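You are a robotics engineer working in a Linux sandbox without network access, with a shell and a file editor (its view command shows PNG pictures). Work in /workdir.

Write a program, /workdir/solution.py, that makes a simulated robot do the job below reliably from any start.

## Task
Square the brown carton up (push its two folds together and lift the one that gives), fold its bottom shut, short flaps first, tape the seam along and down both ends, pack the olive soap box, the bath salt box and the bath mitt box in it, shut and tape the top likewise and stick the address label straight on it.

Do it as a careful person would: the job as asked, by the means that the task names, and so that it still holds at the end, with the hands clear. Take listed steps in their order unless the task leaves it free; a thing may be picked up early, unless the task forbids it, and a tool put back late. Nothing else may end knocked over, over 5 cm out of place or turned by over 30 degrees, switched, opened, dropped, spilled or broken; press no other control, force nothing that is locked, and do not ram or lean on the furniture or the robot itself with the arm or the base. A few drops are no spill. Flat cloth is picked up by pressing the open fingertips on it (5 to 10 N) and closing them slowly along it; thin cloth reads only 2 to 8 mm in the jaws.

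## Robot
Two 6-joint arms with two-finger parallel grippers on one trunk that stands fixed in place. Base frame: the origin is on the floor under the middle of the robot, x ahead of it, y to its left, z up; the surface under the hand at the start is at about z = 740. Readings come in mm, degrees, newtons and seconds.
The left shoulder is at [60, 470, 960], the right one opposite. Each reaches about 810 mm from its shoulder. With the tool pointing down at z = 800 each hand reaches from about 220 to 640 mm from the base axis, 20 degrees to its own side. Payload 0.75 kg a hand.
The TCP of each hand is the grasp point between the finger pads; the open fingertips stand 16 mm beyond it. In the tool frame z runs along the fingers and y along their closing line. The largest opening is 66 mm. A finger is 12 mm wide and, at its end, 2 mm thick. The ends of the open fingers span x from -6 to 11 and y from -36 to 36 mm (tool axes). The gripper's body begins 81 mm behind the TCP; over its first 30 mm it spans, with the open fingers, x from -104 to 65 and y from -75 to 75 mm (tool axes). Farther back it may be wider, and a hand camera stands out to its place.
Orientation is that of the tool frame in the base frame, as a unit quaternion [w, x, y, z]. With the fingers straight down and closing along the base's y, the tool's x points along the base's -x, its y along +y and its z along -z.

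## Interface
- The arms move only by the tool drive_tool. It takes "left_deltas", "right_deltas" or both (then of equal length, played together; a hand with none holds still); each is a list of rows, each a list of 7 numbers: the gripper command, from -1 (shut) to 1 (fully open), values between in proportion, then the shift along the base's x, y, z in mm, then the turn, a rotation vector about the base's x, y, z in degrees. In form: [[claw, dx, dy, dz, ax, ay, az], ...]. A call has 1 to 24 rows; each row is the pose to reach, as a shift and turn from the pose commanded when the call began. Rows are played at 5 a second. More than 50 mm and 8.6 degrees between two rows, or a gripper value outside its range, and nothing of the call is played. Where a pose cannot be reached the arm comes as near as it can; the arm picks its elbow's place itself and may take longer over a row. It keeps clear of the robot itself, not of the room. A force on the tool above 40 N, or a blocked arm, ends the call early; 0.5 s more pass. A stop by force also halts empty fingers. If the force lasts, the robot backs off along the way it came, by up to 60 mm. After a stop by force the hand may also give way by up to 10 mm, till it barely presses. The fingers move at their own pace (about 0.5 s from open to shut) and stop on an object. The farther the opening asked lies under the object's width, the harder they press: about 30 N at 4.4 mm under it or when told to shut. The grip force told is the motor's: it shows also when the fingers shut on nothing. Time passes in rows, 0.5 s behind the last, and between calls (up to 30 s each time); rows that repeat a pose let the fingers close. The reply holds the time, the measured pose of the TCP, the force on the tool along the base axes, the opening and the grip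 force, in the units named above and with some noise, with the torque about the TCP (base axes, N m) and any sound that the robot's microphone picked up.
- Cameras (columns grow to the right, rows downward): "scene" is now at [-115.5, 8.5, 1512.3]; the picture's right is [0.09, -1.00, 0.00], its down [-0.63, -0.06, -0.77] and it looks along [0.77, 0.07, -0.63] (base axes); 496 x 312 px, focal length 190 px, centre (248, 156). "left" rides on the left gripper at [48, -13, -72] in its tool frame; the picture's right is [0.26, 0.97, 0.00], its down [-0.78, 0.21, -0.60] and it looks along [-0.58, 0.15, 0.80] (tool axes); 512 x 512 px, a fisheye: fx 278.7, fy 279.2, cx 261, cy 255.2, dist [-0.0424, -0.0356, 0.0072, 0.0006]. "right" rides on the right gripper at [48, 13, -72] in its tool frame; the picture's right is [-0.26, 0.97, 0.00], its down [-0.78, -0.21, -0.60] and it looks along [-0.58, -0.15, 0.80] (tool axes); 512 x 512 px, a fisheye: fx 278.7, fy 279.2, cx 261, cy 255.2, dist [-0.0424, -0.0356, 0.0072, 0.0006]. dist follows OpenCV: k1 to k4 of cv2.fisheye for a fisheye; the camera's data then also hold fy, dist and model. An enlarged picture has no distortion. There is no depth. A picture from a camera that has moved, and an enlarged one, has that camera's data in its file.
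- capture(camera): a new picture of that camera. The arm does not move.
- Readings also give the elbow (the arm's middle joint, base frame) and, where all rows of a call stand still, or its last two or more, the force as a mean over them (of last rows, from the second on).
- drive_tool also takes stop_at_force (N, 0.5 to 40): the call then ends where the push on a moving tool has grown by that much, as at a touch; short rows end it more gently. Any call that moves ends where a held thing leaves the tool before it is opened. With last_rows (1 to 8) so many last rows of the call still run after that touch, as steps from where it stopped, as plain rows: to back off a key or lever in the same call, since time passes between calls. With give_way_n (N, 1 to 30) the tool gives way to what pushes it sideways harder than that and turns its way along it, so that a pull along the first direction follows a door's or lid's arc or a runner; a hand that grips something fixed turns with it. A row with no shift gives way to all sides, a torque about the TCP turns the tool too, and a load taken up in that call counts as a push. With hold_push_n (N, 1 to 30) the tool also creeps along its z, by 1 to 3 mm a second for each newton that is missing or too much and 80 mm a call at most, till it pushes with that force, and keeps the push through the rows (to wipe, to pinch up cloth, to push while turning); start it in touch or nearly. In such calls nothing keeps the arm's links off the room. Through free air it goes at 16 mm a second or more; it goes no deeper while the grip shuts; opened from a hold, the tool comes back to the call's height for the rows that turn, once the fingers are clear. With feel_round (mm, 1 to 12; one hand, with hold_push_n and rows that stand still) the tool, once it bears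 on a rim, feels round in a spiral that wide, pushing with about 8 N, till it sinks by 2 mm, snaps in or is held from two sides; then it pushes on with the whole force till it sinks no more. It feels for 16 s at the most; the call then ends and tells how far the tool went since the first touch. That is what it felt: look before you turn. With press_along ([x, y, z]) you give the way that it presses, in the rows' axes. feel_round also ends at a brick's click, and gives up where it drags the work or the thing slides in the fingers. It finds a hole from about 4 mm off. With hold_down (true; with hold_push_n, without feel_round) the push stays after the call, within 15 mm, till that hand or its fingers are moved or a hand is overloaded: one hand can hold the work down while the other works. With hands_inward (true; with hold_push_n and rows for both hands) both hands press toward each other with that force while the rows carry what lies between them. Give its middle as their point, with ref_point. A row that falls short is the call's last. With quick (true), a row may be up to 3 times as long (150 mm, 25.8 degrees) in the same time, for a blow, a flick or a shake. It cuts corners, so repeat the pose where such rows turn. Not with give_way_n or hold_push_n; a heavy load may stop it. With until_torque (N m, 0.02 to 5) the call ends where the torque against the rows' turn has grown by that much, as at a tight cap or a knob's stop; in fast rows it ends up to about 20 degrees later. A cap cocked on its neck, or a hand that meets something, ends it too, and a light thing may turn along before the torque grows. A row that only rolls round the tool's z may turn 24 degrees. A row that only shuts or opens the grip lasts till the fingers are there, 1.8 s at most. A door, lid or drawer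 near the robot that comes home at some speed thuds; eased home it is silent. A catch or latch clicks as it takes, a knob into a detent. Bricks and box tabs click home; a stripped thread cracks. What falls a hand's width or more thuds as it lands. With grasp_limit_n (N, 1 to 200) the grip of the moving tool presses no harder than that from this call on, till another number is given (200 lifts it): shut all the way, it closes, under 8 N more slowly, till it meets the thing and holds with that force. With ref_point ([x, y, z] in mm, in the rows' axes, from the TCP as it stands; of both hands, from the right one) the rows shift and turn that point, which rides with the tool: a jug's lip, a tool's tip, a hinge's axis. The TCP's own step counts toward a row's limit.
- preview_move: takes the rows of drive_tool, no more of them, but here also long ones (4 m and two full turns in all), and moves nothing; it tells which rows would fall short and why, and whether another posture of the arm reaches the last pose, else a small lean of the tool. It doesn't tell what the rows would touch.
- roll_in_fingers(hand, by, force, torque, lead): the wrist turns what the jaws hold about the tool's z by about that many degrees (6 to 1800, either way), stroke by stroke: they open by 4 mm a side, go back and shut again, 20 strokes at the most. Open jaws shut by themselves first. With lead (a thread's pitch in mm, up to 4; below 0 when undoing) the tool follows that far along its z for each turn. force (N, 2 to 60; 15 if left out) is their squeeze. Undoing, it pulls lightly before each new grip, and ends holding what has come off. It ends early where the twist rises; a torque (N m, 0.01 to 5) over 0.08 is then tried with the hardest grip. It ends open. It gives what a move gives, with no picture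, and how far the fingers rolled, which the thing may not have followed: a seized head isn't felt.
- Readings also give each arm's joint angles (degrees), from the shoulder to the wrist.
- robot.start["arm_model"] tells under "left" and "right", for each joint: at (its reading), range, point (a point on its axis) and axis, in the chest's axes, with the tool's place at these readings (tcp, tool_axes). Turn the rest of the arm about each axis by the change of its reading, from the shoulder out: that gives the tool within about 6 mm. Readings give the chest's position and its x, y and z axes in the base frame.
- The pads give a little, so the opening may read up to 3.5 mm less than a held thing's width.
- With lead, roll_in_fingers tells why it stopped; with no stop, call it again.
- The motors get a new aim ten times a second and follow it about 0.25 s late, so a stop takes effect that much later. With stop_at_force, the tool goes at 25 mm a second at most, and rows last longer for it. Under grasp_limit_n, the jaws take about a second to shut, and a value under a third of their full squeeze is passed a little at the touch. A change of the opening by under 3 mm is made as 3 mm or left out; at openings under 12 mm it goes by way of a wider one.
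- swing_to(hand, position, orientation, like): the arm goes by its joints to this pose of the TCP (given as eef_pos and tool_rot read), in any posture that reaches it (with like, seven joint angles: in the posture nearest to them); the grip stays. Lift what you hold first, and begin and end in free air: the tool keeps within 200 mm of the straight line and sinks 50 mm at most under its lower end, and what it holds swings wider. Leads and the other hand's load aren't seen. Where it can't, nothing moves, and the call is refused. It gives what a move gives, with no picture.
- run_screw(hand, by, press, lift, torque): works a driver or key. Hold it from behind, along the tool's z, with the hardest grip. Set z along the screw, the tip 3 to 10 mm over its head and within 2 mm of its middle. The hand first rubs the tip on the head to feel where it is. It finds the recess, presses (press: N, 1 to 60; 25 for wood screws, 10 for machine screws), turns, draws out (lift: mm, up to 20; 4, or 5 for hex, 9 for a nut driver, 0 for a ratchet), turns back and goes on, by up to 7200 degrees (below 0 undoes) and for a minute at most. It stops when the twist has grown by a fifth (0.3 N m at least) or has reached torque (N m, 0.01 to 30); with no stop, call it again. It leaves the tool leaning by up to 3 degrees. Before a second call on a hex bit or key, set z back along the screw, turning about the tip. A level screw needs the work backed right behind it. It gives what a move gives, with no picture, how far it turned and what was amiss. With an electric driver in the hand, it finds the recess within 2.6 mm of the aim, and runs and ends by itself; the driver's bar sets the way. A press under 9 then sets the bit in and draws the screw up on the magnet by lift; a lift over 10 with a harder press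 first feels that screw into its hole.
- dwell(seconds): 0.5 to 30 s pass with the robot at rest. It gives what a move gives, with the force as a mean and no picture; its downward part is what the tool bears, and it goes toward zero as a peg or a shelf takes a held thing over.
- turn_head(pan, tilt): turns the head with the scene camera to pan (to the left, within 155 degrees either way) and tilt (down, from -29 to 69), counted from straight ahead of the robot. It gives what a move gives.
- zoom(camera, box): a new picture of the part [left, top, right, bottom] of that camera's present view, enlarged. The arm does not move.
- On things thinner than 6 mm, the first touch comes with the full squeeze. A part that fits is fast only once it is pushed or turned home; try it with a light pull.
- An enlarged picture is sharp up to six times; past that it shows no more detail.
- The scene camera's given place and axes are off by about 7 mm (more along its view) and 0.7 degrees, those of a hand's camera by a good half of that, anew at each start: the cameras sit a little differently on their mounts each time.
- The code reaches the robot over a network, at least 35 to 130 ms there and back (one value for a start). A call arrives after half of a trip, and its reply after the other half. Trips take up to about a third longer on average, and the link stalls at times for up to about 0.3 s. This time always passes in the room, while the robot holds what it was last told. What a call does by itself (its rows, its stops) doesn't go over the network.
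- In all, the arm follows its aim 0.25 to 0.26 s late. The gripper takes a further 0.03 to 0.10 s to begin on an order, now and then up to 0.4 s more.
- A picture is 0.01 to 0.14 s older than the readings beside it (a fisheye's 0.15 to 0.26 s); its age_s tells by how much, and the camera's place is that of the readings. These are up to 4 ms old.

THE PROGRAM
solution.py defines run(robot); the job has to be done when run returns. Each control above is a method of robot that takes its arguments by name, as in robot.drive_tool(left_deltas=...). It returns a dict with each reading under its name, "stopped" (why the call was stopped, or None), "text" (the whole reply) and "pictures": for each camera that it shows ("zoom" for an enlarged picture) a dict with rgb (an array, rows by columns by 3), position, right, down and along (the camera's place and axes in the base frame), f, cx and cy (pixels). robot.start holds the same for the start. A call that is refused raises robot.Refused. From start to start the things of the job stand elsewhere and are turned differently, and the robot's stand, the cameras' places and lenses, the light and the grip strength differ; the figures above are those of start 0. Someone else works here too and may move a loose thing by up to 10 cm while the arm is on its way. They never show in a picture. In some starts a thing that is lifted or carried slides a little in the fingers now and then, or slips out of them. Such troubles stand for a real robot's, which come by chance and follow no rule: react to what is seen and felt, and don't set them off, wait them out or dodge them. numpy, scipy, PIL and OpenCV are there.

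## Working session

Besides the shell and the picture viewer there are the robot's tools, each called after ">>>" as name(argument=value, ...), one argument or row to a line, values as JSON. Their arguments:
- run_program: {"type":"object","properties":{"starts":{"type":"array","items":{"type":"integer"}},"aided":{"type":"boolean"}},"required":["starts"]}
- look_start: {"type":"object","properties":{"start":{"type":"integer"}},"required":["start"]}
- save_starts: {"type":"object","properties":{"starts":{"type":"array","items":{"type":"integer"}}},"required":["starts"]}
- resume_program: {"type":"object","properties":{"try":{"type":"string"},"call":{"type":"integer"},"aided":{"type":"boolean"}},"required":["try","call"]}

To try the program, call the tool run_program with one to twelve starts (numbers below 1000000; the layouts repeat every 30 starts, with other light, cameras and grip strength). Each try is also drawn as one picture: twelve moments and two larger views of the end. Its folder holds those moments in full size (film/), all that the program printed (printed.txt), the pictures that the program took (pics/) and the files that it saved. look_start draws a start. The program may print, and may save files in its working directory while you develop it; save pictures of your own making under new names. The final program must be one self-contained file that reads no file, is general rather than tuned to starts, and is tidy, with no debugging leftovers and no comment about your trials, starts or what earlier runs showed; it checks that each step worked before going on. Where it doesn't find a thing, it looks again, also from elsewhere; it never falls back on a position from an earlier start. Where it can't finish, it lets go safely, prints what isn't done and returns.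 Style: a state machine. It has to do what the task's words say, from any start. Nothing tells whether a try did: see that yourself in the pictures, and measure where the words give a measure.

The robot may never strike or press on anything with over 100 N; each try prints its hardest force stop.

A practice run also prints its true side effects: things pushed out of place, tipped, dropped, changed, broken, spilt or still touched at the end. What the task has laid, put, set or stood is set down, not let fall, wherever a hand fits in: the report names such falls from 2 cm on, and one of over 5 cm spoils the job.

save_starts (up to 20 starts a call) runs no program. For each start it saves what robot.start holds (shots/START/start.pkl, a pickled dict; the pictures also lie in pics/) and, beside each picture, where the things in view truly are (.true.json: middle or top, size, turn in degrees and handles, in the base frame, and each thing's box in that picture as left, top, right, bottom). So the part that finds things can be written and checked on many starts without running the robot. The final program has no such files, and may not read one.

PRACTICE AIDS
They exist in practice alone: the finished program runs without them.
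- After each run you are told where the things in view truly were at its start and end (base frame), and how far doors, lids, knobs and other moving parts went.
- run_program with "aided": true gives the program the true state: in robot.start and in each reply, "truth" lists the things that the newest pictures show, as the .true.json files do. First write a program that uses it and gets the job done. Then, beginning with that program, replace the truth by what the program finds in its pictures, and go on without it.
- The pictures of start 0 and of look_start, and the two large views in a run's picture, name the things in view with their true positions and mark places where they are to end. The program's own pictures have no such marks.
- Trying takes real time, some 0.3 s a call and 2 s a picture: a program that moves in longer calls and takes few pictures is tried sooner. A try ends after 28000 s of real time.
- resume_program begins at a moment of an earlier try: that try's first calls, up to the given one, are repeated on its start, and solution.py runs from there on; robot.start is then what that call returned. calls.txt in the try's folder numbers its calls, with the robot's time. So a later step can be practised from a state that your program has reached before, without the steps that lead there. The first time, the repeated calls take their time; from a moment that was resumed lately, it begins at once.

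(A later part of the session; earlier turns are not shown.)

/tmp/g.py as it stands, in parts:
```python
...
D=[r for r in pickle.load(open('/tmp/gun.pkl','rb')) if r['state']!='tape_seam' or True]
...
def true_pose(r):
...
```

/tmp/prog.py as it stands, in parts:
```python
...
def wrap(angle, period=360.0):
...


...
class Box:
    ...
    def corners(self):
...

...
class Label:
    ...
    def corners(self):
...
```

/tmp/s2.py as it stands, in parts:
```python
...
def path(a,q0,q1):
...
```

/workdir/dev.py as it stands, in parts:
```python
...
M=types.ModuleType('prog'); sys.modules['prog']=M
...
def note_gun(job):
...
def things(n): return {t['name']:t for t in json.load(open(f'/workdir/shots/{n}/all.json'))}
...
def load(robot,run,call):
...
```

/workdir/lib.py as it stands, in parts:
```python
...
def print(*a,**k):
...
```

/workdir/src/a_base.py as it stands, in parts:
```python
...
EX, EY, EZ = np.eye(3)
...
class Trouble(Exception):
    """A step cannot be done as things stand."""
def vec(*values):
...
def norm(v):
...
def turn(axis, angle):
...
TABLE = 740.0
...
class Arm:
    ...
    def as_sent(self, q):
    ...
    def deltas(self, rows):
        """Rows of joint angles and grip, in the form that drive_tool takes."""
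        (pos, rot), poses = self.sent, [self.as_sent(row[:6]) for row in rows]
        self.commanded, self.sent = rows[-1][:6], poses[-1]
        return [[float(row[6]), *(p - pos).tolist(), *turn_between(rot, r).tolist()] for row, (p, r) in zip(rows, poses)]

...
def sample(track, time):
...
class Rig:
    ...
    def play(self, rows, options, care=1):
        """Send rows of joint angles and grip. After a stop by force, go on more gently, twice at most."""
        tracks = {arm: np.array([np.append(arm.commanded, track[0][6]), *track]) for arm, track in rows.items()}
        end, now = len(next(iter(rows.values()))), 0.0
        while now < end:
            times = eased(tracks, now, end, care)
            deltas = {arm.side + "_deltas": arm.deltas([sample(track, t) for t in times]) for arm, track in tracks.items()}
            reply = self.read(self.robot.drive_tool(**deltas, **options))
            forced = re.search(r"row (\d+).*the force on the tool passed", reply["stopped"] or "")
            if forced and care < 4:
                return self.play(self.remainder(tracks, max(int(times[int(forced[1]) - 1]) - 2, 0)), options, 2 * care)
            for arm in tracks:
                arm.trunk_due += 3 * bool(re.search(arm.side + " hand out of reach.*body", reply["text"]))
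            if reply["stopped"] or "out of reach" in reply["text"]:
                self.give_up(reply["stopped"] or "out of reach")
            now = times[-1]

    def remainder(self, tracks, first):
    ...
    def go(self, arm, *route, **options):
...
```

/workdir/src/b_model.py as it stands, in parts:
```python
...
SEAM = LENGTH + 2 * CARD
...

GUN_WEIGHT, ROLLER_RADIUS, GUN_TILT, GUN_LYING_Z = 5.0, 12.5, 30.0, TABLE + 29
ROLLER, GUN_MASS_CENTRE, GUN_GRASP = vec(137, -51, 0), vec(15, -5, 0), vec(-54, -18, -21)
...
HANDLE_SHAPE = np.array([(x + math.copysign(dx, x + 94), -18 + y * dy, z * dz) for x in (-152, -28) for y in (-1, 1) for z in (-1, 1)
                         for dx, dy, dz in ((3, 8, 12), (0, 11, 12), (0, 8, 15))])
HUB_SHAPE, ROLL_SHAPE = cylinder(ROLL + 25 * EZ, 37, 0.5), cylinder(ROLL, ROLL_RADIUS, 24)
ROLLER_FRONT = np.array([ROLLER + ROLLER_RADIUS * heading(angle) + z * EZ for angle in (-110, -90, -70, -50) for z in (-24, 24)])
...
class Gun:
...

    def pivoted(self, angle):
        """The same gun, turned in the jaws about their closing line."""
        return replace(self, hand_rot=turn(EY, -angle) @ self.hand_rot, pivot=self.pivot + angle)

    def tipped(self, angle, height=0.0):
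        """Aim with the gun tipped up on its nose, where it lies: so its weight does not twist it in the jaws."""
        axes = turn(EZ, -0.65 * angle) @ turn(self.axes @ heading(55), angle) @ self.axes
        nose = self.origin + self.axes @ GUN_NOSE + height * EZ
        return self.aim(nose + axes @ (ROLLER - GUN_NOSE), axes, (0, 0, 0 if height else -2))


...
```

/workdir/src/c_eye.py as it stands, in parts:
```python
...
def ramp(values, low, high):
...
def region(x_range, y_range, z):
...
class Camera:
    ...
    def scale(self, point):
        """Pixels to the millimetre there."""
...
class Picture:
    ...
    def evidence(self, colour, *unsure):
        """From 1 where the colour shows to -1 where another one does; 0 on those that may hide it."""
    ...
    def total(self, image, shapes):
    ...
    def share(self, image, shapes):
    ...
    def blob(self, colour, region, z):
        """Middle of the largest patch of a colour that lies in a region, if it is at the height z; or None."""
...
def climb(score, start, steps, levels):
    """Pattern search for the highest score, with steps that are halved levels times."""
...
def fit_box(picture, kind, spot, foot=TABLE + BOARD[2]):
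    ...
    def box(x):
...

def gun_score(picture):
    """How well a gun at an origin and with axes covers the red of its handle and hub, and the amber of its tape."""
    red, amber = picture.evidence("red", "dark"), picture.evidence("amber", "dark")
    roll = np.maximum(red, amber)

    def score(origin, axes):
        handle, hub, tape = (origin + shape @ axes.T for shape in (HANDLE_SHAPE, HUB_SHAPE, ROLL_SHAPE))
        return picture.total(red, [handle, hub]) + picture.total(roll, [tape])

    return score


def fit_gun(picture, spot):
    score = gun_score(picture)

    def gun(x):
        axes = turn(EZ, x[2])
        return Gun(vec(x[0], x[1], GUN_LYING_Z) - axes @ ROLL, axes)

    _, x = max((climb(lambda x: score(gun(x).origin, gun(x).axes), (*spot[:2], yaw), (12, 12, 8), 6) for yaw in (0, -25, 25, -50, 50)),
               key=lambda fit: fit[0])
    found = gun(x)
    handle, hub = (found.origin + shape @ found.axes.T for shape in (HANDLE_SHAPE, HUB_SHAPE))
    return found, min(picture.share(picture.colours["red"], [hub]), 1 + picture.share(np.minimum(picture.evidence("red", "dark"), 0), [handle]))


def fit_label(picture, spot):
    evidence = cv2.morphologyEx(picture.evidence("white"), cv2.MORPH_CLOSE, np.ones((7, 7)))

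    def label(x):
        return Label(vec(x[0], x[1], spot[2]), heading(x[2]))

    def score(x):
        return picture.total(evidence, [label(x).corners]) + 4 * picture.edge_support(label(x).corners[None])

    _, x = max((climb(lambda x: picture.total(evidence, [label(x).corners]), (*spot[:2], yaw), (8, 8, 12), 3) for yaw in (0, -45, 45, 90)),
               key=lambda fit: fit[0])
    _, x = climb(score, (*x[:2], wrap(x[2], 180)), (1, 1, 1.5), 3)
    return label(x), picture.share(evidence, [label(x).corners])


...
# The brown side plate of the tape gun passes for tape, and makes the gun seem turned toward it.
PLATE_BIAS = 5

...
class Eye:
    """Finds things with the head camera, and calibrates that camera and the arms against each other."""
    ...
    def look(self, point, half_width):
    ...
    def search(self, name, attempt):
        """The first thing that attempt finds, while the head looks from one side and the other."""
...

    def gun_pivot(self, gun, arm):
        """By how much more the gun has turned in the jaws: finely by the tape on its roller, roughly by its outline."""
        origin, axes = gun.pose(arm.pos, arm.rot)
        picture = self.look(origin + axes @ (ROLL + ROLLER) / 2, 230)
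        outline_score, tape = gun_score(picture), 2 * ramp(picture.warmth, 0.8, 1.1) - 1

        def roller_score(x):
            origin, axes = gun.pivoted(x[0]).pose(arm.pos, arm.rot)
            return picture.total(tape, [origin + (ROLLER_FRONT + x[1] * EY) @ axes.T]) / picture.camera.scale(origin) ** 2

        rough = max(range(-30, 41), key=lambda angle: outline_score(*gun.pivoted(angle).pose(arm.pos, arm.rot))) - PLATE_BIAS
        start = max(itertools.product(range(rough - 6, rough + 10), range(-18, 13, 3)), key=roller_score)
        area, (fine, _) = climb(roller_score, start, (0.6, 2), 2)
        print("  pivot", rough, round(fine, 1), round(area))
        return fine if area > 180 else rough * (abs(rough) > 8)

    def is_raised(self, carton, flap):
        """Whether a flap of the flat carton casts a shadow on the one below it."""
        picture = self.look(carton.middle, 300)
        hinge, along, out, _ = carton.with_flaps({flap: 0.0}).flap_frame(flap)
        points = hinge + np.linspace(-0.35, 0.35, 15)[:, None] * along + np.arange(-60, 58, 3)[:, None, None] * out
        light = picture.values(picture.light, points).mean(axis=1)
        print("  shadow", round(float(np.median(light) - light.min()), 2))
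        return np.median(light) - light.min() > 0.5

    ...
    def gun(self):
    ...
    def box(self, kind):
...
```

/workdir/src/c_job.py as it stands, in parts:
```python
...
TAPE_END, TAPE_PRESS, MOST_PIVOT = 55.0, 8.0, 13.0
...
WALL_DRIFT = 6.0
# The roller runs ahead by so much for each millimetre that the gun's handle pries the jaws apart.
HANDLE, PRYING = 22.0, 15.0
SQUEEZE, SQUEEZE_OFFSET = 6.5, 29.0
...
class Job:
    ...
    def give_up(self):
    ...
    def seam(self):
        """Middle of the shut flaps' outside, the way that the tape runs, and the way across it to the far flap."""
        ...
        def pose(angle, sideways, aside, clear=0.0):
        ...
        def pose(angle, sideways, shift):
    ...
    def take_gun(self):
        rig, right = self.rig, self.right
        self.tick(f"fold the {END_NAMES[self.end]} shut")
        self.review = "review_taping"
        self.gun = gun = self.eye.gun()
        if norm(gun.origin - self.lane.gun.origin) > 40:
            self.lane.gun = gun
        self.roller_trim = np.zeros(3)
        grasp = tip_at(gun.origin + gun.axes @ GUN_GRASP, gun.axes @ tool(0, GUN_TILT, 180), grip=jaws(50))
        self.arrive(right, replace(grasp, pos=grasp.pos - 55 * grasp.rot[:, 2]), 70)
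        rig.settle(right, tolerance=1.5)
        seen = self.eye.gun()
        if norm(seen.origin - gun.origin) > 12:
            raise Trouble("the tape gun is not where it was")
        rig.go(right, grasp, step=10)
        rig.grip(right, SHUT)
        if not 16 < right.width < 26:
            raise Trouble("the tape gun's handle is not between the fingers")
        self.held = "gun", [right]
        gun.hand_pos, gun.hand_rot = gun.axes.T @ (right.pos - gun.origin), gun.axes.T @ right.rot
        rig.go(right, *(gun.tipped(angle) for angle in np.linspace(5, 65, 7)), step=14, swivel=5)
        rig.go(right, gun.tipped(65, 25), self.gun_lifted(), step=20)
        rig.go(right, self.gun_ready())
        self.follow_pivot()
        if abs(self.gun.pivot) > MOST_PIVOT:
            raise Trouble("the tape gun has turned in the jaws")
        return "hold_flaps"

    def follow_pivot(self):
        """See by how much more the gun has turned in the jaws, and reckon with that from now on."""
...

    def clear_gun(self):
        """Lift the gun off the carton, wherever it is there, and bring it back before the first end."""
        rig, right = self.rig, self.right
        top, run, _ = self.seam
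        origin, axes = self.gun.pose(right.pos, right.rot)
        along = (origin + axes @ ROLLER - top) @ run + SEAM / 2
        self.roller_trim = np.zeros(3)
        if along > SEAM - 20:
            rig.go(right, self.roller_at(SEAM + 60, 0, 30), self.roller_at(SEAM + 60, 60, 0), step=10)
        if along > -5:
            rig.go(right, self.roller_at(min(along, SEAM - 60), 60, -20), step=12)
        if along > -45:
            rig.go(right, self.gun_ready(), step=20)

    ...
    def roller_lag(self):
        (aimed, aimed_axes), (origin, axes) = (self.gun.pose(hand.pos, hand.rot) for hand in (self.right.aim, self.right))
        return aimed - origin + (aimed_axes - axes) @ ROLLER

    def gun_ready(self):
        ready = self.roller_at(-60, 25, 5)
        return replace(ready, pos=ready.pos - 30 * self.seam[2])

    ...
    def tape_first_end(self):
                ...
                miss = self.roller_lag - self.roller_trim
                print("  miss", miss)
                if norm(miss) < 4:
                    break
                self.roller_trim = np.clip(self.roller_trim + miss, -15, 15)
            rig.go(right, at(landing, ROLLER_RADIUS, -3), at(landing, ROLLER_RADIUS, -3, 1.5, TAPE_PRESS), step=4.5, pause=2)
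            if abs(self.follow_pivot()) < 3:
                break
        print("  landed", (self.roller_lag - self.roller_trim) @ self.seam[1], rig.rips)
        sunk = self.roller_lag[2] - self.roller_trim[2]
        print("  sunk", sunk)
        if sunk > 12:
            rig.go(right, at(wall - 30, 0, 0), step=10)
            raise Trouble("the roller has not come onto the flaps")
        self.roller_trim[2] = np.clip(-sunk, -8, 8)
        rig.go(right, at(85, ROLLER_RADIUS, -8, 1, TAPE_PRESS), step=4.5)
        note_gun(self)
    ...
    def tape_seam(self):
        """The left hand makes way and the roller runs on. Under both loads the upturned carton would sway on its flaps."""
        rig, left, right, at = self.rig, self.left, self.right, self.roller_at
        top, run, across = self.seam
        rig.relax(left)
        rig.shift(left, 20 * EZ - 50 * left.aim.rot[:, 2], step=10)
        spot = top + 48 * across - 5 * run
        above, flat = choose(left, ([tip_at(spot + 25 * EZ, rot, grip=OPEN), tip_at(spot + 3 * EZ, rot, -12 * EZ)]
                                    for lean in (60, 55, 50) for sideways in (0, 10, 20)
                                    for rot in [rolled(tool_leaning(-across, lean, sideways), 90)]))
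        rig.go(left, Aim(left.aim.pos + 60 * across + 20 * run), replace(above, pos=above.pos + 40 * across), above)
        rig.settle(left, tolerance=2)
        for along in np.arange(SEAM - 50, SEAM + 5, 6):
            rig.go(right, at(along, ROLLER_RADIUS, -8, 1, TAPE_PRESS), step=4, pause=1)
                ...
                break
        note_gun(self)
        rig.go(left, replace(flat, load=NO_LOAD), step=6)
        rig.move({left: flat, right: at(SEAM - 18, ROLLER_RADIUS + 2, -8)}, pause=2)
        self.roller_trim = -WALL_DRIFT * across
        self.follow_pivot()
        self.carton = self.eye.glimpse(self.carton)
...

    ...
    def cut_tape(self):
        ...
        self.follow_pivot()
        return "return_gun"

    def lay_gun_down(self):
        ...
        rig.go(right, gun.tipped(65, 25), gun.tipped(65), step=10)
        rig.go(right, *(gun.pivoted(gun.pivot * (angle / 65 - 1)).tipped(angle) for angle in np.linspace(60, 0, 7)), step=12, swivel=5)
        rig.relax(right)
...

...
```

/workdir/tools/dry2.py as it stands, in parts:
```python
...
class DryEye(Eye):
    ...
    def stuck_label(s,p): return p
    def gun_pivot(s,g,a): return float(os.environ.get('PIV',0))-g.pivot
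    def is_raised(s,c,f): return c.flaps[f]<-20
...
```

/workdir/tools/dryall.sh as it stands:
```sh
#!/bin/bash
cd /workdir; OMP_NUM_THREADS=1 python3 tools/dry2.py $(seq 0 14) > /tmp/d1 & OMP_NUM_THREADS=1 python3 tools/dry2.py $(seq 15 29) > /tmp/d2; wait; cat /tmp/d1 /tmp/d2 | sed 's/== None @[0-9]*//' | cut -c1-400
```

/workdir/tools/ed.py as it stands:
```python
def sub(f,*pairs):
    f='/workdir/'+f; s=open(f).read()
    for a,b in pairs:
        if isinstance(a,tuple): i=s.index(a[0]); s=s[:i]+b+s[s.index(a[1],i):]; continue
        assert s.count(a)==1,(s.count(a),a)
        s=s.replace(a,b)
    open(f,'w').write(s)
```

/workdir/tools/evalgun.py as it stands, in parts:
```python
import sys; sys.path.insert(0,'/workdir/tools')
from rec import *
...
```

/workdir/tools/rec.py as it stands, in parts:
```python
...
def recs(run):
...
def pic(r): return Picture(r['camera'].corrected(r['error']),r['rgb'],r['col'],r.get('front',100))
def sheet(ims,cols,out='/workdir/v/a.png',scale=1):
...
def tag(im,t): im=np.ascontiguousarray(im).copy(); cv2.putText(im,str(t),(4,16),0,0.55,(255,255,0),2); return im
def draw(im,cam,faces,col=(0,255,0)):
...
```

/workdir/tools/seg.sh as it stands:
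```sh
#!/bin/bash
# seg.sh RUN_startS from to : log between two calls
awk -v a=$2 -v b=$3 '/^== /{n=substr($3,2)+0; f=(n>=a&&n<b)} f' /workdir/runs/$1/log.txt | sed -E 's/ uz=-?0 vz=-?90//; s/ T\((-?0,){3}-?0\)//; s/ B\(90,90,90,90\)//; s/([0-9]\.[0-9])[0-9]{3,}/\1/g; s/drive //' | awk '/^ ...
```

```bash
cd /workdir; cat > /tmp/e.py <<'E'
import sys; sys.path.insert(0,'/workdir/tools')
from ed import *
sub('src/b_model.py',
(("    def pivoted(self, angle):","    def tipped("),'''    def slipped(self, angle, slide=(0, 0, 0)):
        """The same gun, turned in the jaws about their closing line and slid between them."""
        return replace(self, hand_pos=self.hand_pos - slide, hand_rot=turn(EY, -angle) @ self.hand_rot, pivot=self.pivot + angle)

'''),
("HUB_SHAPE, ROLL_SHAPE =","NECK_SHAPE = np.array(list(itertools.product((-48, -29), (-28, -8), (-25, -14))))\nHUB_SHAPE, ROLL_SHAPE ="),
("GUN_WEIGHT, ROLLER_RADIUS, GUN_TILT, GUN_LYING_Z = 5.0, 12.5, 30.0, TABLE + 29","GUN_WEIGHT, ROLLER_RADIUS, HANDLE, GUN_TILT, GUN_LYING_Z = 5.0, 12.5, 22.0, 30.0, TABLE + 29"))
sub('src/c_eye.py',
(("    def gun_pivot(self, gun, arm):","    def is_raised("),'''    def held_gun(self, gun, arm):
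        """The gun as it now sits in the jaws: by its handle and roll, and more finely by the tape on its roller."""
        origin, axes = gun.pose(arm.pos, arm.rot)
        picture = self.look(origin + axes @ vec(60, -20, 0), 250)
        red, tape = picture.evidence("red", "dark"), 2 * ramp(picture.warmth, 0.8, 1.1) - 1
        roll = np.maximum(red, picture.evidence("amber", "dark")) / 10

        def covered(image, held, *shapes):
            origin, axes = held.pose(arm.pos, arm.rot)
            return picture.total(image, [origin + shape @ axes.T for shape in shapes]) / picture.camera.scale(origin) ** 2

        def body_score(x):
            held = gun.slipped(x[0], (x[1], 0, x[2]))
            return covered(red, held, HANDLE_SHAPE, NECK_SHAPE) + covered(roll, held, ROLL_SHAPE)

        fits = [climb(body_score, start, (4, 6, 6), 4) for start in ((0, 0, 0), (14, 0, 0), (0, 12, 0), (-5, 0, -18))]
        angle, along, across = max(fits, key=lambda fit: fit[0])[1] - OUTLINE_BIAS
        slide = vec(along * (abs(along) > 6 and arm.width < HANDLE + 0.4), 0, across * (abs(across) > 10))
        rough = round(angle - math.degrees((across - slide[2]) / (ROLLER - gun.hand_pos)[0]))

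        def roller_score(x):
            return covered(tape, gun.slipped(x[0], slide), ROLLER_FRONT + x[1] * EY)

        start = max(itertools.product(range(rough - 6, rough + 6), range(-18, 13, 3)), key=roller_score)
        area, (fine, _) = climb(roller_score, start, (0.6, 2), 2)
        print("  pivot", rough, round(fine, 1), round(area), slide)
        return gun.slipped(fine if area > 180 else rough * (abs(rough) > 7), slide)

'''),
("PLATE_BIAS = 5","OUTLINE_BIAS = vec(0.6, 2, -2)"),
(("def gun_score(picture):","    def gun(x):"),'''def fit_gun(picture, spot):
    red = picture.evidence("red", "dark")
    roll = np.maximum(red, picture.evidence("amber", "dark"))

'''),
(("    _, x = max((climb(lambda x: score(gun(x).origin","    found = gun(x)"),'''    def parts(x):
        placed = gun(x)
        return [placed.origin + shape @ placed.axes.T for shape in (HANDLE_SHAPE, HUB_SHAPE, ROLL_SHAPE)]

    def score(x):
        handle, hub, tape = parts(x)
        return picture.total(red, [handle, hub]) + picture.total(roll, [tape])

    _, x = max((climb(score, (*spot[:2], yaw), (12, 12, 8), 6) for yaw in (0, -25, 25, -50, 50)), key=lambda fit: fit[0])
'''),
(("    found = gun(x)\n    handle, hub","\n\ndef fit_label"),'''    handle, hub, _ = parts(x)
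    return gun(x), min(picture.share(picture.colours["red"], [hub]), 1 + picture.share(np.minimum(red, 0), [handle]))
'''))
sub('src/c_job.py',
("HANDLE, PRYING = 22.0, 15.0","PRYING = 15.0"),
(("        self.follow_pivot()\n        if abs(self.gun.pivot)","    def clear_gun("),'''        self.follow_gun()
        if abs(self.gun.pivot) > MOST_PIVOT + max(self.attempt - 3, 0) or self.gun.hand_pos[2] - gun.hand_pos[2] > 13:
            raise Trouble("the tape gun has slipped in the jaws")
        return "hold_flaps"

    def follow_gun(self):
        """See how the gun sits in the jaws, and reckon with that from now on; returns how far off the roller was."""
        note_gun(self)
        before, self.gun = self.gun, self.eye.held_gun(self.gun, self.right)
        return norm(before.roller(self.right) - self.gun.roller(self.right))

'''),
("""        origin, axes = self.gun.pose(right.pos, right.rot)
        along = (origin + axes @ ROLLER - top) @ run + SEAM / 2""","""        along = (self.gun.roller(right) - top) @ run + SEAM / 2"""),
(("        (aimed, aimed_axes), (origin, axes) =","\n    def gun_ready"),"        return self.gun.roller(self.right.aim) - self.gun.roller(self.right)\n"),
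(("        self.follow_pivot()\n        for _ in range(2):","        print(\"  landed\""),'''        self.follow_gun()
        if (self.roller_lag - self.roller_trim) @ self.seam[1] > 10:
            rig.go(right, at(landing - 10, above + 8, -3), step=5, pause=1)
        for _ in range(2):
            for _ in range(2):
                rig.go(right, at(landing, above, -3), step=5, pause=1)
                miss = self.roller_lag - self.roller_trim
                print("  miss", miss)
                if norm(miss) < 4:
                    break
                self.roller_trim = np.clip(self.roller_trim + miss, -15, 15)
            rig.go(right, at(landing, ROLLER_RADIUS, -3), at(landing, ROLLER_RADIUS, -3, 1.5, TAPE_PRESS), step=4.5, pause=2)
            if self.follow_gun() < 10:
                break
'''),
("""        self.roller_trim = -WALL_DRIFT * across
        self.follow_pivot()""","""        self.roller_trim = -WALL_DRIFT * across
        self.follow_gun()"""),
("""        self.follow_pivot()
        return "return_gun\"""","""        self.follow_gun()
        return "return_gun\""""),
("gun.pivoted(gun.pivot","gun.slipped(gun.pivot"))
sub('src/b_model.py',("    def slipped(self","""    def roller(self, hand):
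        origin, axes = self.pose(hand.pos, hand.rot)
        return origin + axes @ ROLLER

    def slipped(self"""))
sub('src/a_base.py',
("""            if reply["stopped"] or "out of reach" in reply["text"]:
                self.give_up(reply["stopped"] or "out of reach")
            now = times[-1]
""","""            askew = re.search(r"row (\\d+): [^;]*; short by [0-2]\\.\\d mm and [0-5]\\.\\d degrees", reply["text"])
            if reply["stopped"] or ("out of reach" in reply["text"] and not askew):
                self.give_up(reply["stopped"] or "out of reach")
            now = times[int(askew[1]) - 1 if askew else -1]
            for arm, track in tracks.items():
                arm.commanded = sample(track, now)[:6]
                arm.sent = arm.as_sent(arm.commanded)
"""),
("""        (pos, rot), poses = self.sent, [self.as_sent(row[:6]) for row in rows]
        self.commanded, self.sent = rows[-1][:6], poses[-1]
""","""        (pos, rot), poses = self.sent, [self.as_sent(row[:6]) for row in rows]
"""))
sub('tools/dry2.py',("def gun_pivot(s,g,a): return float(os.environ.get('PIV',0))-g.pivot","def held_gun(s,g,a): return g.slipped(float(os.environ.get('PIV',0))-g.pivot)"))
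E
python3 /tmp/e.py; grep -n "follow_pivot\|gun_score" src/*.py; grep -h "out of reach" runs/08*/log.txt | cut -c1-260 | sed 's/.*w[0-9.]* //' | sort | uniq -c | sort -rn | head; cat tools/dryall.sh; sed -n 1,34p tools/dry2.py | cut -c1-200
```

```text
      2 1: the arm can't take that pose from this posture; short by 0.0 mm and 4.0 degrees)
      2 !! recover: a move was stopped (out of reach)
      1 1: the arm can't take that pose from this posture; short by 0.0 mm and 3.0 degrees)
      1 !! set box in: a move was stopped (out of reach)
#!/bin/bash
cd /workdir; OMP_NUM_THREADS=1 python3 tools/dry2.py $(seq 0 14) > /tmp/d1 & OMP_NUM_THREADS=1 python3 tools/dry2.py $(seq 15 29) > /tmp/d2; wait; cat /tmp/d1 /tmp/d2 | sed 's/== None @[0-9]*//' | cut -c1-400
"""kinematic dry run of the src/ program over starts: dry2.py start.. (U=state to stop at, V=1 to print the log)"""
import sys,os,pickle,glob,json; sys.path.insert(0,'/workdir')
import tempfile; os.chdir(tempfile.mkdtemp())
from dev import *
import dev
class Fake:
    class Refused(Exception): pass
    def __init__(s,st): s.start=st; s.rig=None
    def __getattr__(s,n):
        def f(**k):
            for key in ('left_deltas','right_deltas'):
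                p=np.zeros(7)
                for r in k.get(key,[]):
                    if norm(np.array(r[1:4])-p[1:4])>50 or norm(turn_between(turn_by(p[4:]),turn_by(r[4:])))>8.6: log('!! ROW TOO LONG',key,np.round(np.array(r)-p,1))
                    p=np.array(r)
            r=dict(s.start,text='rip',stopped=None,truth=[]); r['pictures']=dict(s.start['pictures'],zoom=s.start['pictures']['scene']); return r
        return f
orig=Arm.read; cur=[]
def read(a,reply):
    if a.aim is None: return orig(a,reply)
    a.pos,a.rot,a.joints=a.aim.pos,a.aim.rot,a.planned; a.width=(a.aim.grip+1)*33 if a.aim.grip>-1 else (20 if a.side=='right' and a.pos[1]<-150 and a.pos[2]<800 else 3.0)
    if cur and 'box' in cur[0].state and a.aim.grip==-1: a.width=(cur[0].boxes_left or BOXES)[0].size[1]-1
    a.reading=(*a.as_sent(a.planned),a.planned-a.offset)
    a.worst=min(getattr(a,'worst',99),np.minimum(a.planned-JOINT_LOW,JOINT_HIGH-a.planned).min())
Arm.read=read
def td(j,arm,point,rot,table=0): j.rig.go(arm,tip_at(point,rot)); return point[2]
Job.touch_down=td
class DryEye(Eye):
    def carton(s,prior,*f): return replace(prior,shear=90) if prior.shear>80 else prior
    def face(s,p): pass
    def nearest(s,prior,*f): return prior,999
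    def glimpse(s,prior,*f): return prior
    def is_taped(s,*a): return True
    def still_shows(s,*a): return False
```

```bash
cd /workdir; cat > /tmp/g2.py <<'E'
import sys; sys.path.insert(0,'/workdir/tools'); sys.path.insert(0,'/tmp')
from rec import *
import types,multiprocessing as mp,dev
dev.M.print=lambda *a:None
from g import true_pose,D
def f(i):
    r=D[i]; e=Eye.__new__(Eye); p=pic(r); e.look=lambda *a:p; a=types.SimpleNamespace(pos=r['pos'],rot=r['rot'],width=r['w']); g=e.held_gun(r['gun'],a)
    to,tA=true_pose(r); return (*(r['axes'].T@(g.roller(a)-to-tA@ROLLER)),*(r['gun'].hand_pos-g.hand_pos),g.pivot-r['gun'].pivot)
with mp.Pool(2) as P: E=np.array(P.map(f,range(len(D))))
for st in ('take_gun','tape_first_end','tape_seam','cut_tape'):
    e=E[[r['state']==st for r in D]]; print(st,len(e),'med',np.median(e[:,:3],0),'sd',e[:,:3].std(0))
for r,e in zip(D,E):
    if norm(e[3:6])>0 or abs(e[2]+1)>10: print(r['R'],r['call'],r['state'],r['w'],e)
E
python3 /tmp/g2.py; OFF=1 tools/dryall.sh
```

```text
take_gun 74 med [ 3.   2.6 -0.9] sd [1.4 2.9 3.9]
tape_first_end 126 med [ 0.5  4.6 -0.5] sd [2.6 8.9 4.6]
tape_seam 93 med [ 1.   6.6 -0.9] sd [2.  7.6 3.8]
cut_tape 31 med [0.2 6.4 0.6] sd [2.2 4.  2.8]
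080_start1 263 tape_first_end 21.6 [-0.8  7.1 11.4  0.   0.   0.   0. ]
080_start12 241 take_gun 21.8 [ -0.5   0.5   3.1 -11.    0.  -31.   -5.3]
080_start12 287 tape_first_end 21.8 [ 0.2  2.5 10.   0.   0.   0.   0. ]
080_start40 287 tape_first_end 22.3 [ 0.4  9.7 12.7  0.   0.   0.   0. ]
080_start59 336 tape_first_end 21.8 [ 2.5 16.  11.2  0.   0.   0.   0. ]
080_start59 576 tape_seam 23.2 [ -0.1 -18.5  12.    0.    0.    0.    0. ]
080_start59 766 tape_first_end 21.6 [ 7.  10.2 -2.7  7.8  0.   0.   7.1]
081_start21 533 take_gun 21.8 [ 1.9 -4.8  9.6  0.   0.   0.   0.3]
081_start40 300 tape_seam 22.3 [ 5.4 11.8 -8.7  6.2  0.   0.   3.7]
081_start54 608 tape_first_end 21.9 [ 5.5 11.2 -2.5  6.2  0.   0.   9.4]
083_start54 302 cut_tape 21.9 [0.2 7.2 5.7 7.8 0.  0.  4.3]
083_start54 380 cut_tape 21.9 [2.1 9.3 2.6 8.5 0.  0.  5.3]
083_start54 460 cut_tape 21.6 [ 1.4  7.5  3.7 10.   0.   0.   4.7]
083_start54 501 tape_first_end 21.6 [-4.   3.5  9.4  0.   0.   0.   1.7]
083_start54 509 tape_first_end 23.8 [  6.   32.  -14.7   0.    0.    0.    1.2]
083_start54 538 cut_tape 21.9 [ 2.6 10.2  2.7 11.5  0.   0.   4.7]
083_start54 795 tape_seam 21.9 [ 8.1 13.8 -1.5  8.5  0.   0.   5.3]
083_start54 808 cut_tape 21.9 [ 2.4  4.9  4.6 22.8  0.   0.   3.3]
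083_start54 882 cut_tape 21.6 [2.  7.8 1.9 8.5 0.  0.  4.6]
083_start7 294 cut_tape 21.8 [ 2.   0.1 -1.4  7.   0.   0.   4.7]
085_start108281 556 cut_tape 21.8 [ 2.5  4.8  3.9 12.2  0.   0.   3.7]
085_start202029 276 tape_first_end 21.9 [ 1.  -4.4  4.1 13.8  0.   0.   5. ]
085_start202029 312 take_gun 21.9 [  7.1   3.    0.8   0.    0.  -28.8  -6.6]
085_start595219 304 tape_first_end 21.6 [-0.7  1.4 12.5  0.   0.   0.   0. ]
085_start595219 309 tape_first_end 21.6 [ 6.6  7.9 11.5  6.2  0.   0.   0. ]
085_start595219 324 tape_seam 21.6 [ 7.6  8.7 -6.7  7.7  0.   0.   4.4]
085_start595219 327 tape_seam 21.6 [ 6.4  8.4 18.   7.7  0.   0.  -2.3]
090_start202029 288 ready 21.9 [ 10.5   4.1  -3.4   0.    0.  -27.2  -4.7]
0 
1   hand_over r>long7;
2 
3 
4 
5 == recover @39  slide_flat C>leaf-4;  slide_flat C>leaf-4;  raise flap: the work is out of the left arm's reach;  raise_flap C>leaf-4;
6   take_gun gap1;  return_gun gap1;  take_gun gap1;  return_gun gap1;
7   take_gun r>carton4;  return_gun r>carton5;
8   take_gun G>feed4;  return_gun G>feed4;  take_gun G>feed4;  return_gun G>feed4;
9 
10   raise_flap r>table6;
11   open_carton r>gun5;
12   turn_over l>mitt4;
13 
14 
15 
16 
17   hand_over r>long7;
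18   turn_over r>gun3;
19 
20 
21   hand_over r>long5;  tape_last_end r54;  turn_over r>gun3;
22   raise_flap r>table6;
23 
24   fold_short_flaps r>long5;  fold_near_flap Srh>C(19@13)0;  tape_last_end r54;  fold_short_flaps r>long3;
25 
26   hand_over r>long5;
27   fold_short_flaps r>long5;  fold_near_flap Srh>C(19@13)0;  tape_last_end r54;  fold_short_flaps r>long3;
28 
29 
```

```bash
cd /workdir; sed -i 's/along \* (abs(along) > 6 and/along * (abs(along) > 9 and/' src/c_eye.py; grep -n "^def fit_box" -A22 src/c_eye.py; grep -n "    def box" -A12 src/c_eye.py; grep -h "salt box\|soap box\|mitt box" runs/085_start595219/log.txt | cut -c1-100; W=140 tools/seg.sh 085_start595219 290 345; grep "  tape \[" runs/085_start595219/log.txt
```

```text
207:def fit_box(picture, kind, spot, foot=TABLE + BOARD[2]):
208-    colours = picture.colours
209-    evidence = colours[kind.colour] + 0.3 * (1 - sum(colours[other.colour] for other in BOXES)) - 1.3 * (colours["table"] + colours["card"])
210-
211-    def box(x):
212-        return Box(kind, vec(x[0], x[1], foot + kind.size[2]), x[2])
213-
214-    def score(x):
215-        return picture.total(evidence, [box(x).corners]) + 4 * picture.edge_support(box(x).corners[BOX_FACES])
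216-
217-    _, x = max((climb(lambda x: picture.total(evidence, [box(x).corners]), (*spot[:2], yaw), (12, 12, 16), 3) for yaw in range(0, 180, 45)),
218-               key=lambda fit: fit[0])
219-    _, x = climb(score, x, (2, 2, 3), 3)
220-    return box(x), picture.share(colours[kind.colour], [box(x).corners])
221-
222-
223-def fit_gun(picture, spot):
224-    red = picture.evidence("red", "dark")
225-    roll = np.maximum(red, picture.evidence("amber", "dark"))
226-
227-    def gun(x):
228-        axes = turn(EZ, x[2])
229-        return Gun(vec(x[0], x[1], GUN_LYING_Z) - axes @ ROLL, axes)
211:    def box(x):
212-        return Box(kind, vec(x[0], x[1], foot + kind.size[2]), x[2])
213-
214-    def score(x):
215-        return picture.total(evidence, [box(x).corners]) + 4 * picture.edge_support(box(x).corners[BOX_FACES])
216-
217-    _, x = max((climb(lambda x: picture.total(evidence, [box(x).corners]), (*spot[:2], yaw), (12, 12, 16), 3) for yaw in range(0, 180, 45)),
218-               key=lambda fit: fit[0])
219-    _, x = climb(score, x, (2, 2, 3), 3)
220-    return box(x), picture.share(colours[kind.colour], [box(x).corners])
221-
222-
223-def fit_gun(picture, spot):
--
460:    def box(self, kind):
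461-        return self.find(kind.name, kind.colour, region((200, 780), (40, 700), TABLE + 45), 190,
462-                         lambda picture, spot: fit_box(picture, kind, spot), 0.3)
463-
464-    def label(self, least_share=0.8):
465-        return self.find("label", "white", region((250, 600), (-700, -250), FEEDER_Z), 180, fit_label, least_share)
466-
467-    def stuck_label(self, place):
468-        return self.find("label", "white", outline(place.middle, 0, (260, 260)), 180, fit_label, 0.8)
469-
470-    def lane(self, pin):
471-        """The table's front edge, the foot of the leaflet that stands behind the work, and what lies on either side."""
472-        picture = self.overview()
  soap box[51] (509,498) 121 err(1,-1) 0
  salt box[53] (427,497) -38 err(7,4) 20
  mitt box[55] (374,424) 121 err(3,1) 0
  soap box[468] (512,500) 122 err(4,1) 1
  soap box[472] (513,500) 122 err(5,1) 1
  salt box[506] (429,499) -38 err(9,6) 20
  salt box[510] (427,498) 143 err(7,5) 22
!! take box: the bath salt box is not between the fingers
  salt box[522] (430,498) 126 err(5,0) 2
  salt box[526] (430,498) 125 err(5,0) 1
  mitt box[553] (377,424) 121 err(6,1) 0
  mitt box[557] (377,424) 123 err(6,1) 2
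hold_flaps@293:  conf[296] mid(355,2,859) u-25 th=88 B(57,90,51,90)  ERR(5,1,0) yaw0 th-1 
  e564  glim[298] mid(354,1,859) u-25 th=88  ERR(4,1,0) yaw1 th-1 
tape_first_end@298:[301] R p(463,-38,1078) e[-19.   18.2  -5.5] F(6,-1,-11) w23.2 heard: rip
[302] R p(463,-38,1098) e[-18.8  17.7  -7. ] F(7,0,-10) w23.5 heard: rip
  roller[304] u,w,z (22,-4,23) lean -4 rips 2 true-believed in gun axes(0,-4,-1) tilt 95 w21.6
  pivot 7 2.8 160
  miss [3.4 2.9 2.3]
  miss [-0.8 -0.8 -3.8]
  roller[309] u,w,z (23,1,17) lean -4 rips 2 true-believed in gun axes(1,-5,-1) tilt 95 w21.6
  pivot 7 3.9 109
  landed -2.5 2
  sunk -4.1
[311] R p(426,-26,1115) e[-5.3  2.3 -1.6] F(8,5,6) w21.6 heard: snap, rip
  roller[312] u,w,z (78,-2,17) lean -7 rips 3 true-believed in gun axes(1,-6,-1) tilt 94 w21.6
tape_seam@312:[318] R p(360,5,1115) e[-6.   2.1 -1.6] F(7,5,7) w21.6 heard: rip, rip, rip
[320] R p(348,10,1114) e[-6.7  2.1 -1.8] F(6,6,6) w21.6 heard: rip
  roller[324] u,w,z (184,-1,17) lean -8 rips 7 true-believed in gun axes(1,-6,-1) tilt 94 w21.6
[325] L p(380,56,921) e[-5.   0.6  1.5] F(1,0,3) w65.5 heard: rip
  roller[327] u,w,z (185,2,22) lean -8 rips 8 true-believed in gun axes(2,-6,0) tilt 95 w21.6
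  pivot 0 -3.0 241
  e737  glim[329] mid(355,1,859) u-25 th=88  ERR(5,1,0) yaw1 th-1 
tape_last_end@329:[341] R p(68,140,1009) e[-10.    4.   13.1] F(-1,3,-10) w24.9 heard: snap
  roller[342] u,w,z (244,1,-15) lean 69 rips 8 true-believed in gun axes(-1,-18,4) tilt 99 w24.9
cut_tape@342:  roller[346] u,w,z (-64,-35,26) lean 5 rips 8 true-believed in gun axes(4,-9,1) tilt 96 w22.1
  pivot 6 6.4 257
  tape [-1, 0, -1, 65, 65, 65, 64, 63, 62, 61, 61, 61, 60, -1, 0, 1]
  tape [63, 63, 62, 63, 64, 64, 64, 63, 63, 62, 62, 60, 61, 59, 56, 53]
  tape [64, 64, 63, 62, 61, 61, 63, 61, 60, 60, 58, 58, 56, 30, 25, 23]
```

```bash
cd /workdir; cat > /tmp/g3.py <<'E'
import sys; sys.path.insert(0,'/workdir/tools'); sys.path.insert(0,'/tmp')
from rec import *
import types,multiprocessing as mp,dev
from g import true_pose,D
def f(i):
    out=[]; dev.M.print=lambda *a:out.append(a)
    r=D[i]; e=Eye.__new__(Eye); p=pic(r); e.look=lambda *a:p; a=types.SimpleNamespace(pos=r['pos'],rot=r['rot'],width=r['w']); g=e.held_gun(r['gun'],a)
    _,rough,fine,area,slide=out[0]; to,tA=true_pose(r); er=lambda g:(r['axes'].T@(g.roller(a)-to-tA@ROLLER))[2]
    return er(r['gun'].slipped(rough,slide)),er(r['gun'].slipped(fine,slide)),er(g),er(r['gun']),area,r['w']
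with mp.Pool(2) as P: E=np.array(P.map(f,range(len(D))))
S=np.array([r['state'] for r in D]); RR=np.array([r['R'] for r in D])
for R in set(RR):
    m=RR==R; k=m&np.isin(S,('take_gun','cut_tape','ready'))
    E[m,:4]-=np.median(E[k,1])
for st in ('take_gun','tape_first_end','tape_seam','cut_tape'):
    for nm,sel in (('seen',E[:,4]>180),('hid',E[:,4]<=180)):
        for pn,ps in (('',E[:,5]<22.4),('pried',E[:,5]>=22.4)):
            e=E[(S==st)&sel&ps]
            if len(e): e=np.column_stack([e[:,:4],e[:,:2].mean(1)]); print(f'{st[:10]:10} {nm:4} {pn:5} {len(e):3} rough,fine,used,none,mean: med',np.median(e,0),'sd',e.std(0),'max',np.abs(e).max(0))
E
sed -i 's/        rough = round(angle - math.degrees((across - slide\[2\]) \/ (ROLLER - gun.hand_pos)\[0\]))/        rough = angle - math.degrees((across - slide[2]) \/ (ROLLER - gun.hand_pos)[0])/; s/range(rough - 6, rough + 6), range(-18, 13, 3)/rough + np.arange(-5, 6), range(-18, 13, 3)/' src/c_eye.py; python3 /tmp/g3.py
```

```text
take_gun   seen        74 rough,fine,used,none,mean: med [ 0.7  0.  -0.1  5.9  0.2] sd [ 3.1  1.1  1.1 12.6  1.8] max [ 9.5  2.7  2.7 62.4  5.4]
tape_first seen        93 rough,fine,used,none,mean: med [-0.6 -0.2 -0.3  3.3 -0.5] sd [3.1 1.8 1.7 9.2 1.9] max [ 8.6  8.1  8.  26.9  5.3]
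tape_first seen pried   7 rough,fine,used,none,mean: med [ -9.   -5.1  -5.  -14.   -6.9] sd [2.5 5.5 5.5 0.9 3.9] max [13.5 18.8 18.7 15.4 16.1]
tape_first hid         18 rough,fine,used,none,mean: med [-4.4 -0.1  4.3  8.9 -1.7] sd [ 2.5  8.6  8.6 10.7  4.4] max [ 8.  20.9 17.6 32.7 12.6]
tape_first hid  pried   8 rough,fine,used,none,mean: med [-8.2 -3.9 -6.  -6.  -6.7] sd [6.6 9.8 5.6 5.6 7.2] max [11.1 30.2  9.1  9.1 20.4]
tape_seam  seen        79 rough,fine,used,none,mean: med [ 2.2 -0.7 -0.7  1.3  0.6] sd [3.9 1.8 1.8 7.5 2.4] max [15.7  5.3  5.4 24.2  8.3]
tape_seam  seen pried  13 rough,fine,used,none,mean: med [-5.3 -4.6 -4.7  6.7 -5.1] sd [ 7.6  3.5  3.5 12.8  5.4] max [14.3  9.9  9.8 31.5 11.5]
tape_seam  hid  pried   1 rough,fine,used,none,mean: med [ 7.4  4.  13.7 13.7  5.7] sd [0. 0. 0. 0. 0.] max [ 7.4  4.  13.7 13.7  5.7]
cut_tape   seen        31 rough,fine,used,none,mean: med [-0.7  0.3  0.2 14.3 -0. ] sd [1.8 1.7 1.7 5.2 1.3] max [ 3.2  3.9  3.8 22.8  2.8]
```

```bash
cd /workdir; sed -i 's/return gun.slipped(fine if area > 180 else rough \* (abs(rough) > 7), slide)/return gun.slipped(fine if area > 180 else rough - 1.2, slide)/' src/c_eye.py
cat > tools/evalbox.py <<'E'
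import sys; sys.path.insert(0,'/workdir/tools')
from rec import *
import os,multiprocessing as mp
K={k.name:k for k in BOXES}
if not os.path.exists('/tmp/box.pkl') or 'new' in sys.argv:
    D=[]
    for d in sorted(glob.glob('/workdir/runs/0[89]*')+glob.glob('/workdir/runs/1*')):
        if os.path.exists(d+'/rec.pkl'):
            for r in recs(os.path.basename(d)):
                t=[t for t in r.get('truth',[]) if t['name']==r['kind']]
                if r['kind'] in K and t: r.update(R=os.path.basename(d),t=t[0],truth=0); D.append(r)
    pickle.dump(D,open('/tmp/box.pkl','wb'))
D=pickle.load(open('/tmp/box.pkl','rb'))
def f(i):
    r=D[i]; p=pic(r); k=K[r['kind']]; spot=p.blob(k.colour,region((200,780),(40,700),TABLE+45),TABLE+45)
    if spot is None: spot=r['found'].top
    b,s=fit_box(p,k,spot); return (*(b.top-r['t']['centre'])[:2],wrap(b.yaw-r['t']['yaw'],180),s,*b.top,b.yaw)
if __name__=='__main__':
    with mp.Pool(2) as P: E=np.array(P.map(f,range(len(D))))
    print(len(D),'sd',E[:,:3].std(0),'p95',np.percentile(np.abs(E[:,:3]),95,axis=0)); ims=[]
    for r,e in zip(D,E):
        if abs(e[2])>5 or norm(e[:2])>8:
            print(r['R'],r['call'],r['kind'],e[:4]); im=np.ascontiguousarray(r['rgb']).copy(); draw(im,pic(r).camera,Box(K[r['kind']],e[4:7],e[7]).corners[BOX_FACES]); ims.append(tag(im[30:280,110:390],r['R'][9:]))
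    if ims: sheet(ims[:8],4,scale=1.2)
E
time python3 tools/evalbox.py
```

```text
252 sd [3.8 2.7 2.3] p95 [7.3 5.3 2.5]
080_start2 53 olive soap box [ 6.4  6.1 -1.2  0.6]
080_start7 53 olive soap box [-8.2 -4.4 -2.5  0.8]
080_start7 55 bath salt box [-7.4 -3.2 -1.   0.8]
080_start7 57 bath mitt box [-7.8 -3.  -1.   0.6]
081_start38 53 bath salt box [1.8 3.5 7.2 0.8]
081_start54 51 olive soap box [ 7.5 -3.1 -2.2  0.6]
081_start59 51 olive soap box [6.5 4.6 0.5 0.6]
083_start7 51 olive soap box [-7.8 -3.5 -2.5  0.8]
085_start595219 53 bath salt box [ 6.8  4.5 20.5  0.8]
085_start595219 510 bath salt box [ 7.1  4.5 22.   0.8]
085_start692404 55 bath mitt box [-9.6  0.8  1.2  0.6]
085_start692404 392 bath salt box [-8.   1.8  0.   0.9]
085_start692404 426 bath mitt box [-8.1 -0.4  0.2  0.7]
real	0m8.032s
user	0m12.139s
sys	0m1.437s
```

View /workdir/v/a.png

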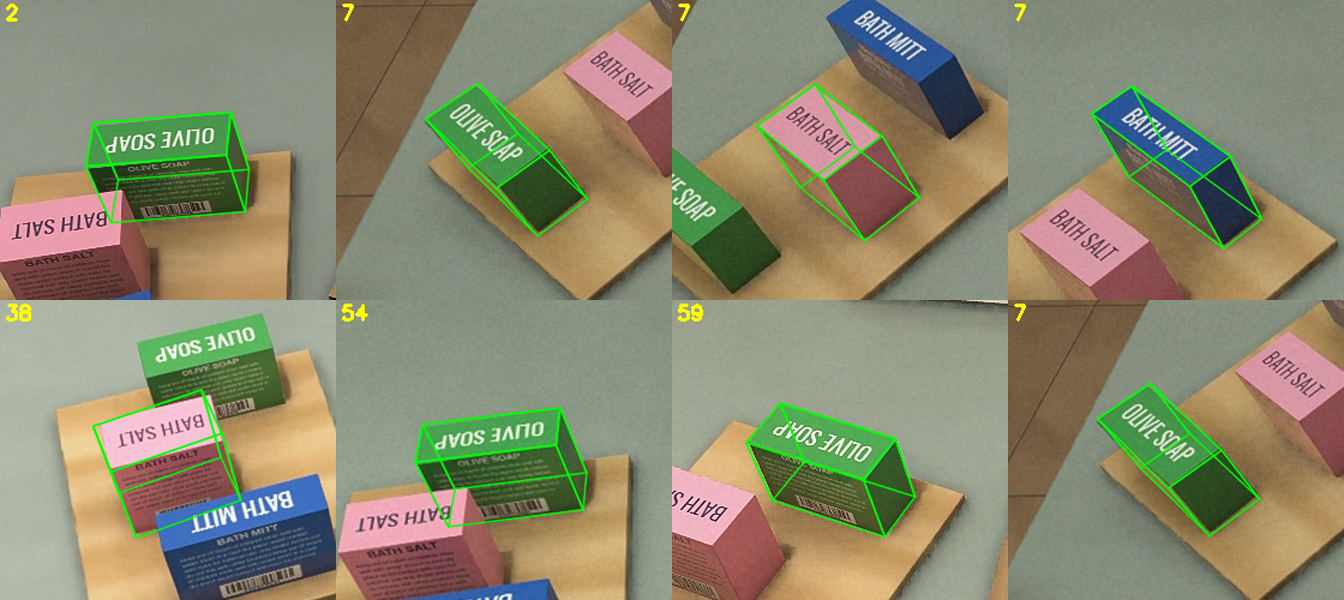

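```bash
cd /workdir; cat > /tmp/e.py <<'E'
import sys; sys.path.insert(0,'/workdir/tools')
from ed import *
sub('src/c_eye.py',("    _, x = climb(score, x, (2, 2, 3), 3)\n    return box(x)","    _, x = max((climb(score, x + (0, 0, change), (2, 2, 3), 3) for change in range(-24, 25, 8)), key=lambda fit: fit[0])\n    return box(x)"))
E
python3 /tmp/e.py; time python3 tools/evalbox.py | grep -v "start7 \|692404"; V=1 python3 tools/dry2.py 5 | cut -c1-200 | head -30; python3 - <<'E'
import sys; sys.path.insert(0,'/workdir/tools')
from rec import *
for n,t in things(5).items(): print(n,t['centre'],t['yaw'])
E
ls shots/5 shots/5/pics
```

```text
252 sd [3.7 2.7 1.1] p95 [7.3 5.2 2.5]
080_start54 53 olive soap box [ 7.4 -3.  -2.   0.6]
081_start54 51 olive soap box [ 7.5 -3.1 -2.2  0.6]
081_start59 51 olive soap box [6.5 4.6 0.5 0.6]
== calibrate @0
[1] swing L p(408,416,1089) e[ 158.5 -234.   -11. ] F(-1,0,0) w65.9 rip
[2] swing R p(351,-34,958) e[ 100.6  616.5 -141.7] F(-1,0,0) w65.9 rip
[3] swing L p(408,416,1089) e[ 21.2 148.5 135.1] F(-1,0,0) w65.9 rip
[4] swing L p(408,416,1089) e[ 75.4 287.4 205.9] F(-1,0,0) w65.9 rip
[5] swing L p(408,416,1089) e[ 62.6 439.  205.9] F(-1,0,0) w65.9 rip
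[6] swing L p(408,416,1089) e[  0.8 383.1 139.8] F(-1,0,0) w65.9 rip
[7] swing L p(408,416,1089) e[ 61.2 427.3 207.7] F(-1,0,0) w65.9 rip
[8] swing L p(408,416,1089) e[-16.1 198.1 205.9] F(-1,0,0) w65.9 rip
[9] swing L p(408,416,1089) e[ 27.4 235.4 201. ] F(-1,0,0) w65.9 rip
[10] swing L p(408,416,1089) e[ 50.5 164.9 137.7] F(-1,0,0) w65.9 rip
[11] swing L p(408,416,1089) e[ -4.6 154.  141. ] F(-1,0,0) w65.9 rip
[12] swing L p(408,416,1089) e[-14.2 261.3 204. ] F(-1,0,0) w65.9 rip
[13] swing L p(408,416,1089) e[ 158.5 -234.   -11. ] F(-1,0,0) w65.9 rip
[14] swing R p(351,-34,958) e[-36.7 234.    4.4] F(-1,0,0) w65.9 rip
[15] swing R p(351,-34,958) e[17.5 95.1 75.2] F(-1,0,0) w65.9 rip
[16] swing R p(351,-34,958) e[  4.7 -56.5  75.2] F(-1,0,0) w65.9 rip
[17] swing R p(351,-34,958) e[-57.1  -0.6   9.1] F(-1,0,0) w65.9 rip
[18] swing R p(351,-34,958) e[  3.3 -44.8  77. ] F(-1,0,0) w65.9 rip
[19] swing R p(351,-34,958) e[-74.  184.4  75.2] F(-1,0,0) w65.9 rip
[20] swing R p(351,-34,958) e[-30.5 147.1  70.3] F(-1,0,0) w65.9 rip
[21] swing R p(351,-34,958) e[ -7.4 217.6   7. ] F(-1,0,0) w65.9 rip
[22] swing R p(351,-34,958) e[-62.5 228.5  10.3] F(-1,0,0) w65.9 rip
[23] swing R p(351,-34,958) e[-72.1 121.2  73.3] F(-1,0,0) w65.9 rip
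[24] swing R p(351,-34,958) e[ 100.6  616.5 -141.7] F(-1,0,0) w65.9 rip
== survey @24
== slide_flat @24
[25] swing L p(408,416,1089) e[ -4.4 301.  191.8] F(-1,0,0) w65.9 rip
[26] drive L p(408,416,1089) e[ -4.4 301.  301.8] F(-1,0,0) w65.9 rip
[27] drive L p(408,416,1089) e[ -4.4 301.  321.8] F(-1,0,0) w65.9 rip
brown carton [410.0, 78.0, 742.0] -97.0
olive soap box [419.0, 434.0, 776.0] 142.0
shots/5:
all.json
pics
start.pkl

shots/5/pics:
000_left.json
000_left.png
000_left.true.json
000_right.json
000_right.png
000_right.true.json
000_scene.json
000_scene.png
000_scene.true.json
real	0m18.082s
user	0m34.841s
sys	0m0.293s
Traceback (most recent call last):
  File "<stdin>", line 3, in <module>
KeyError: 'centre'
```

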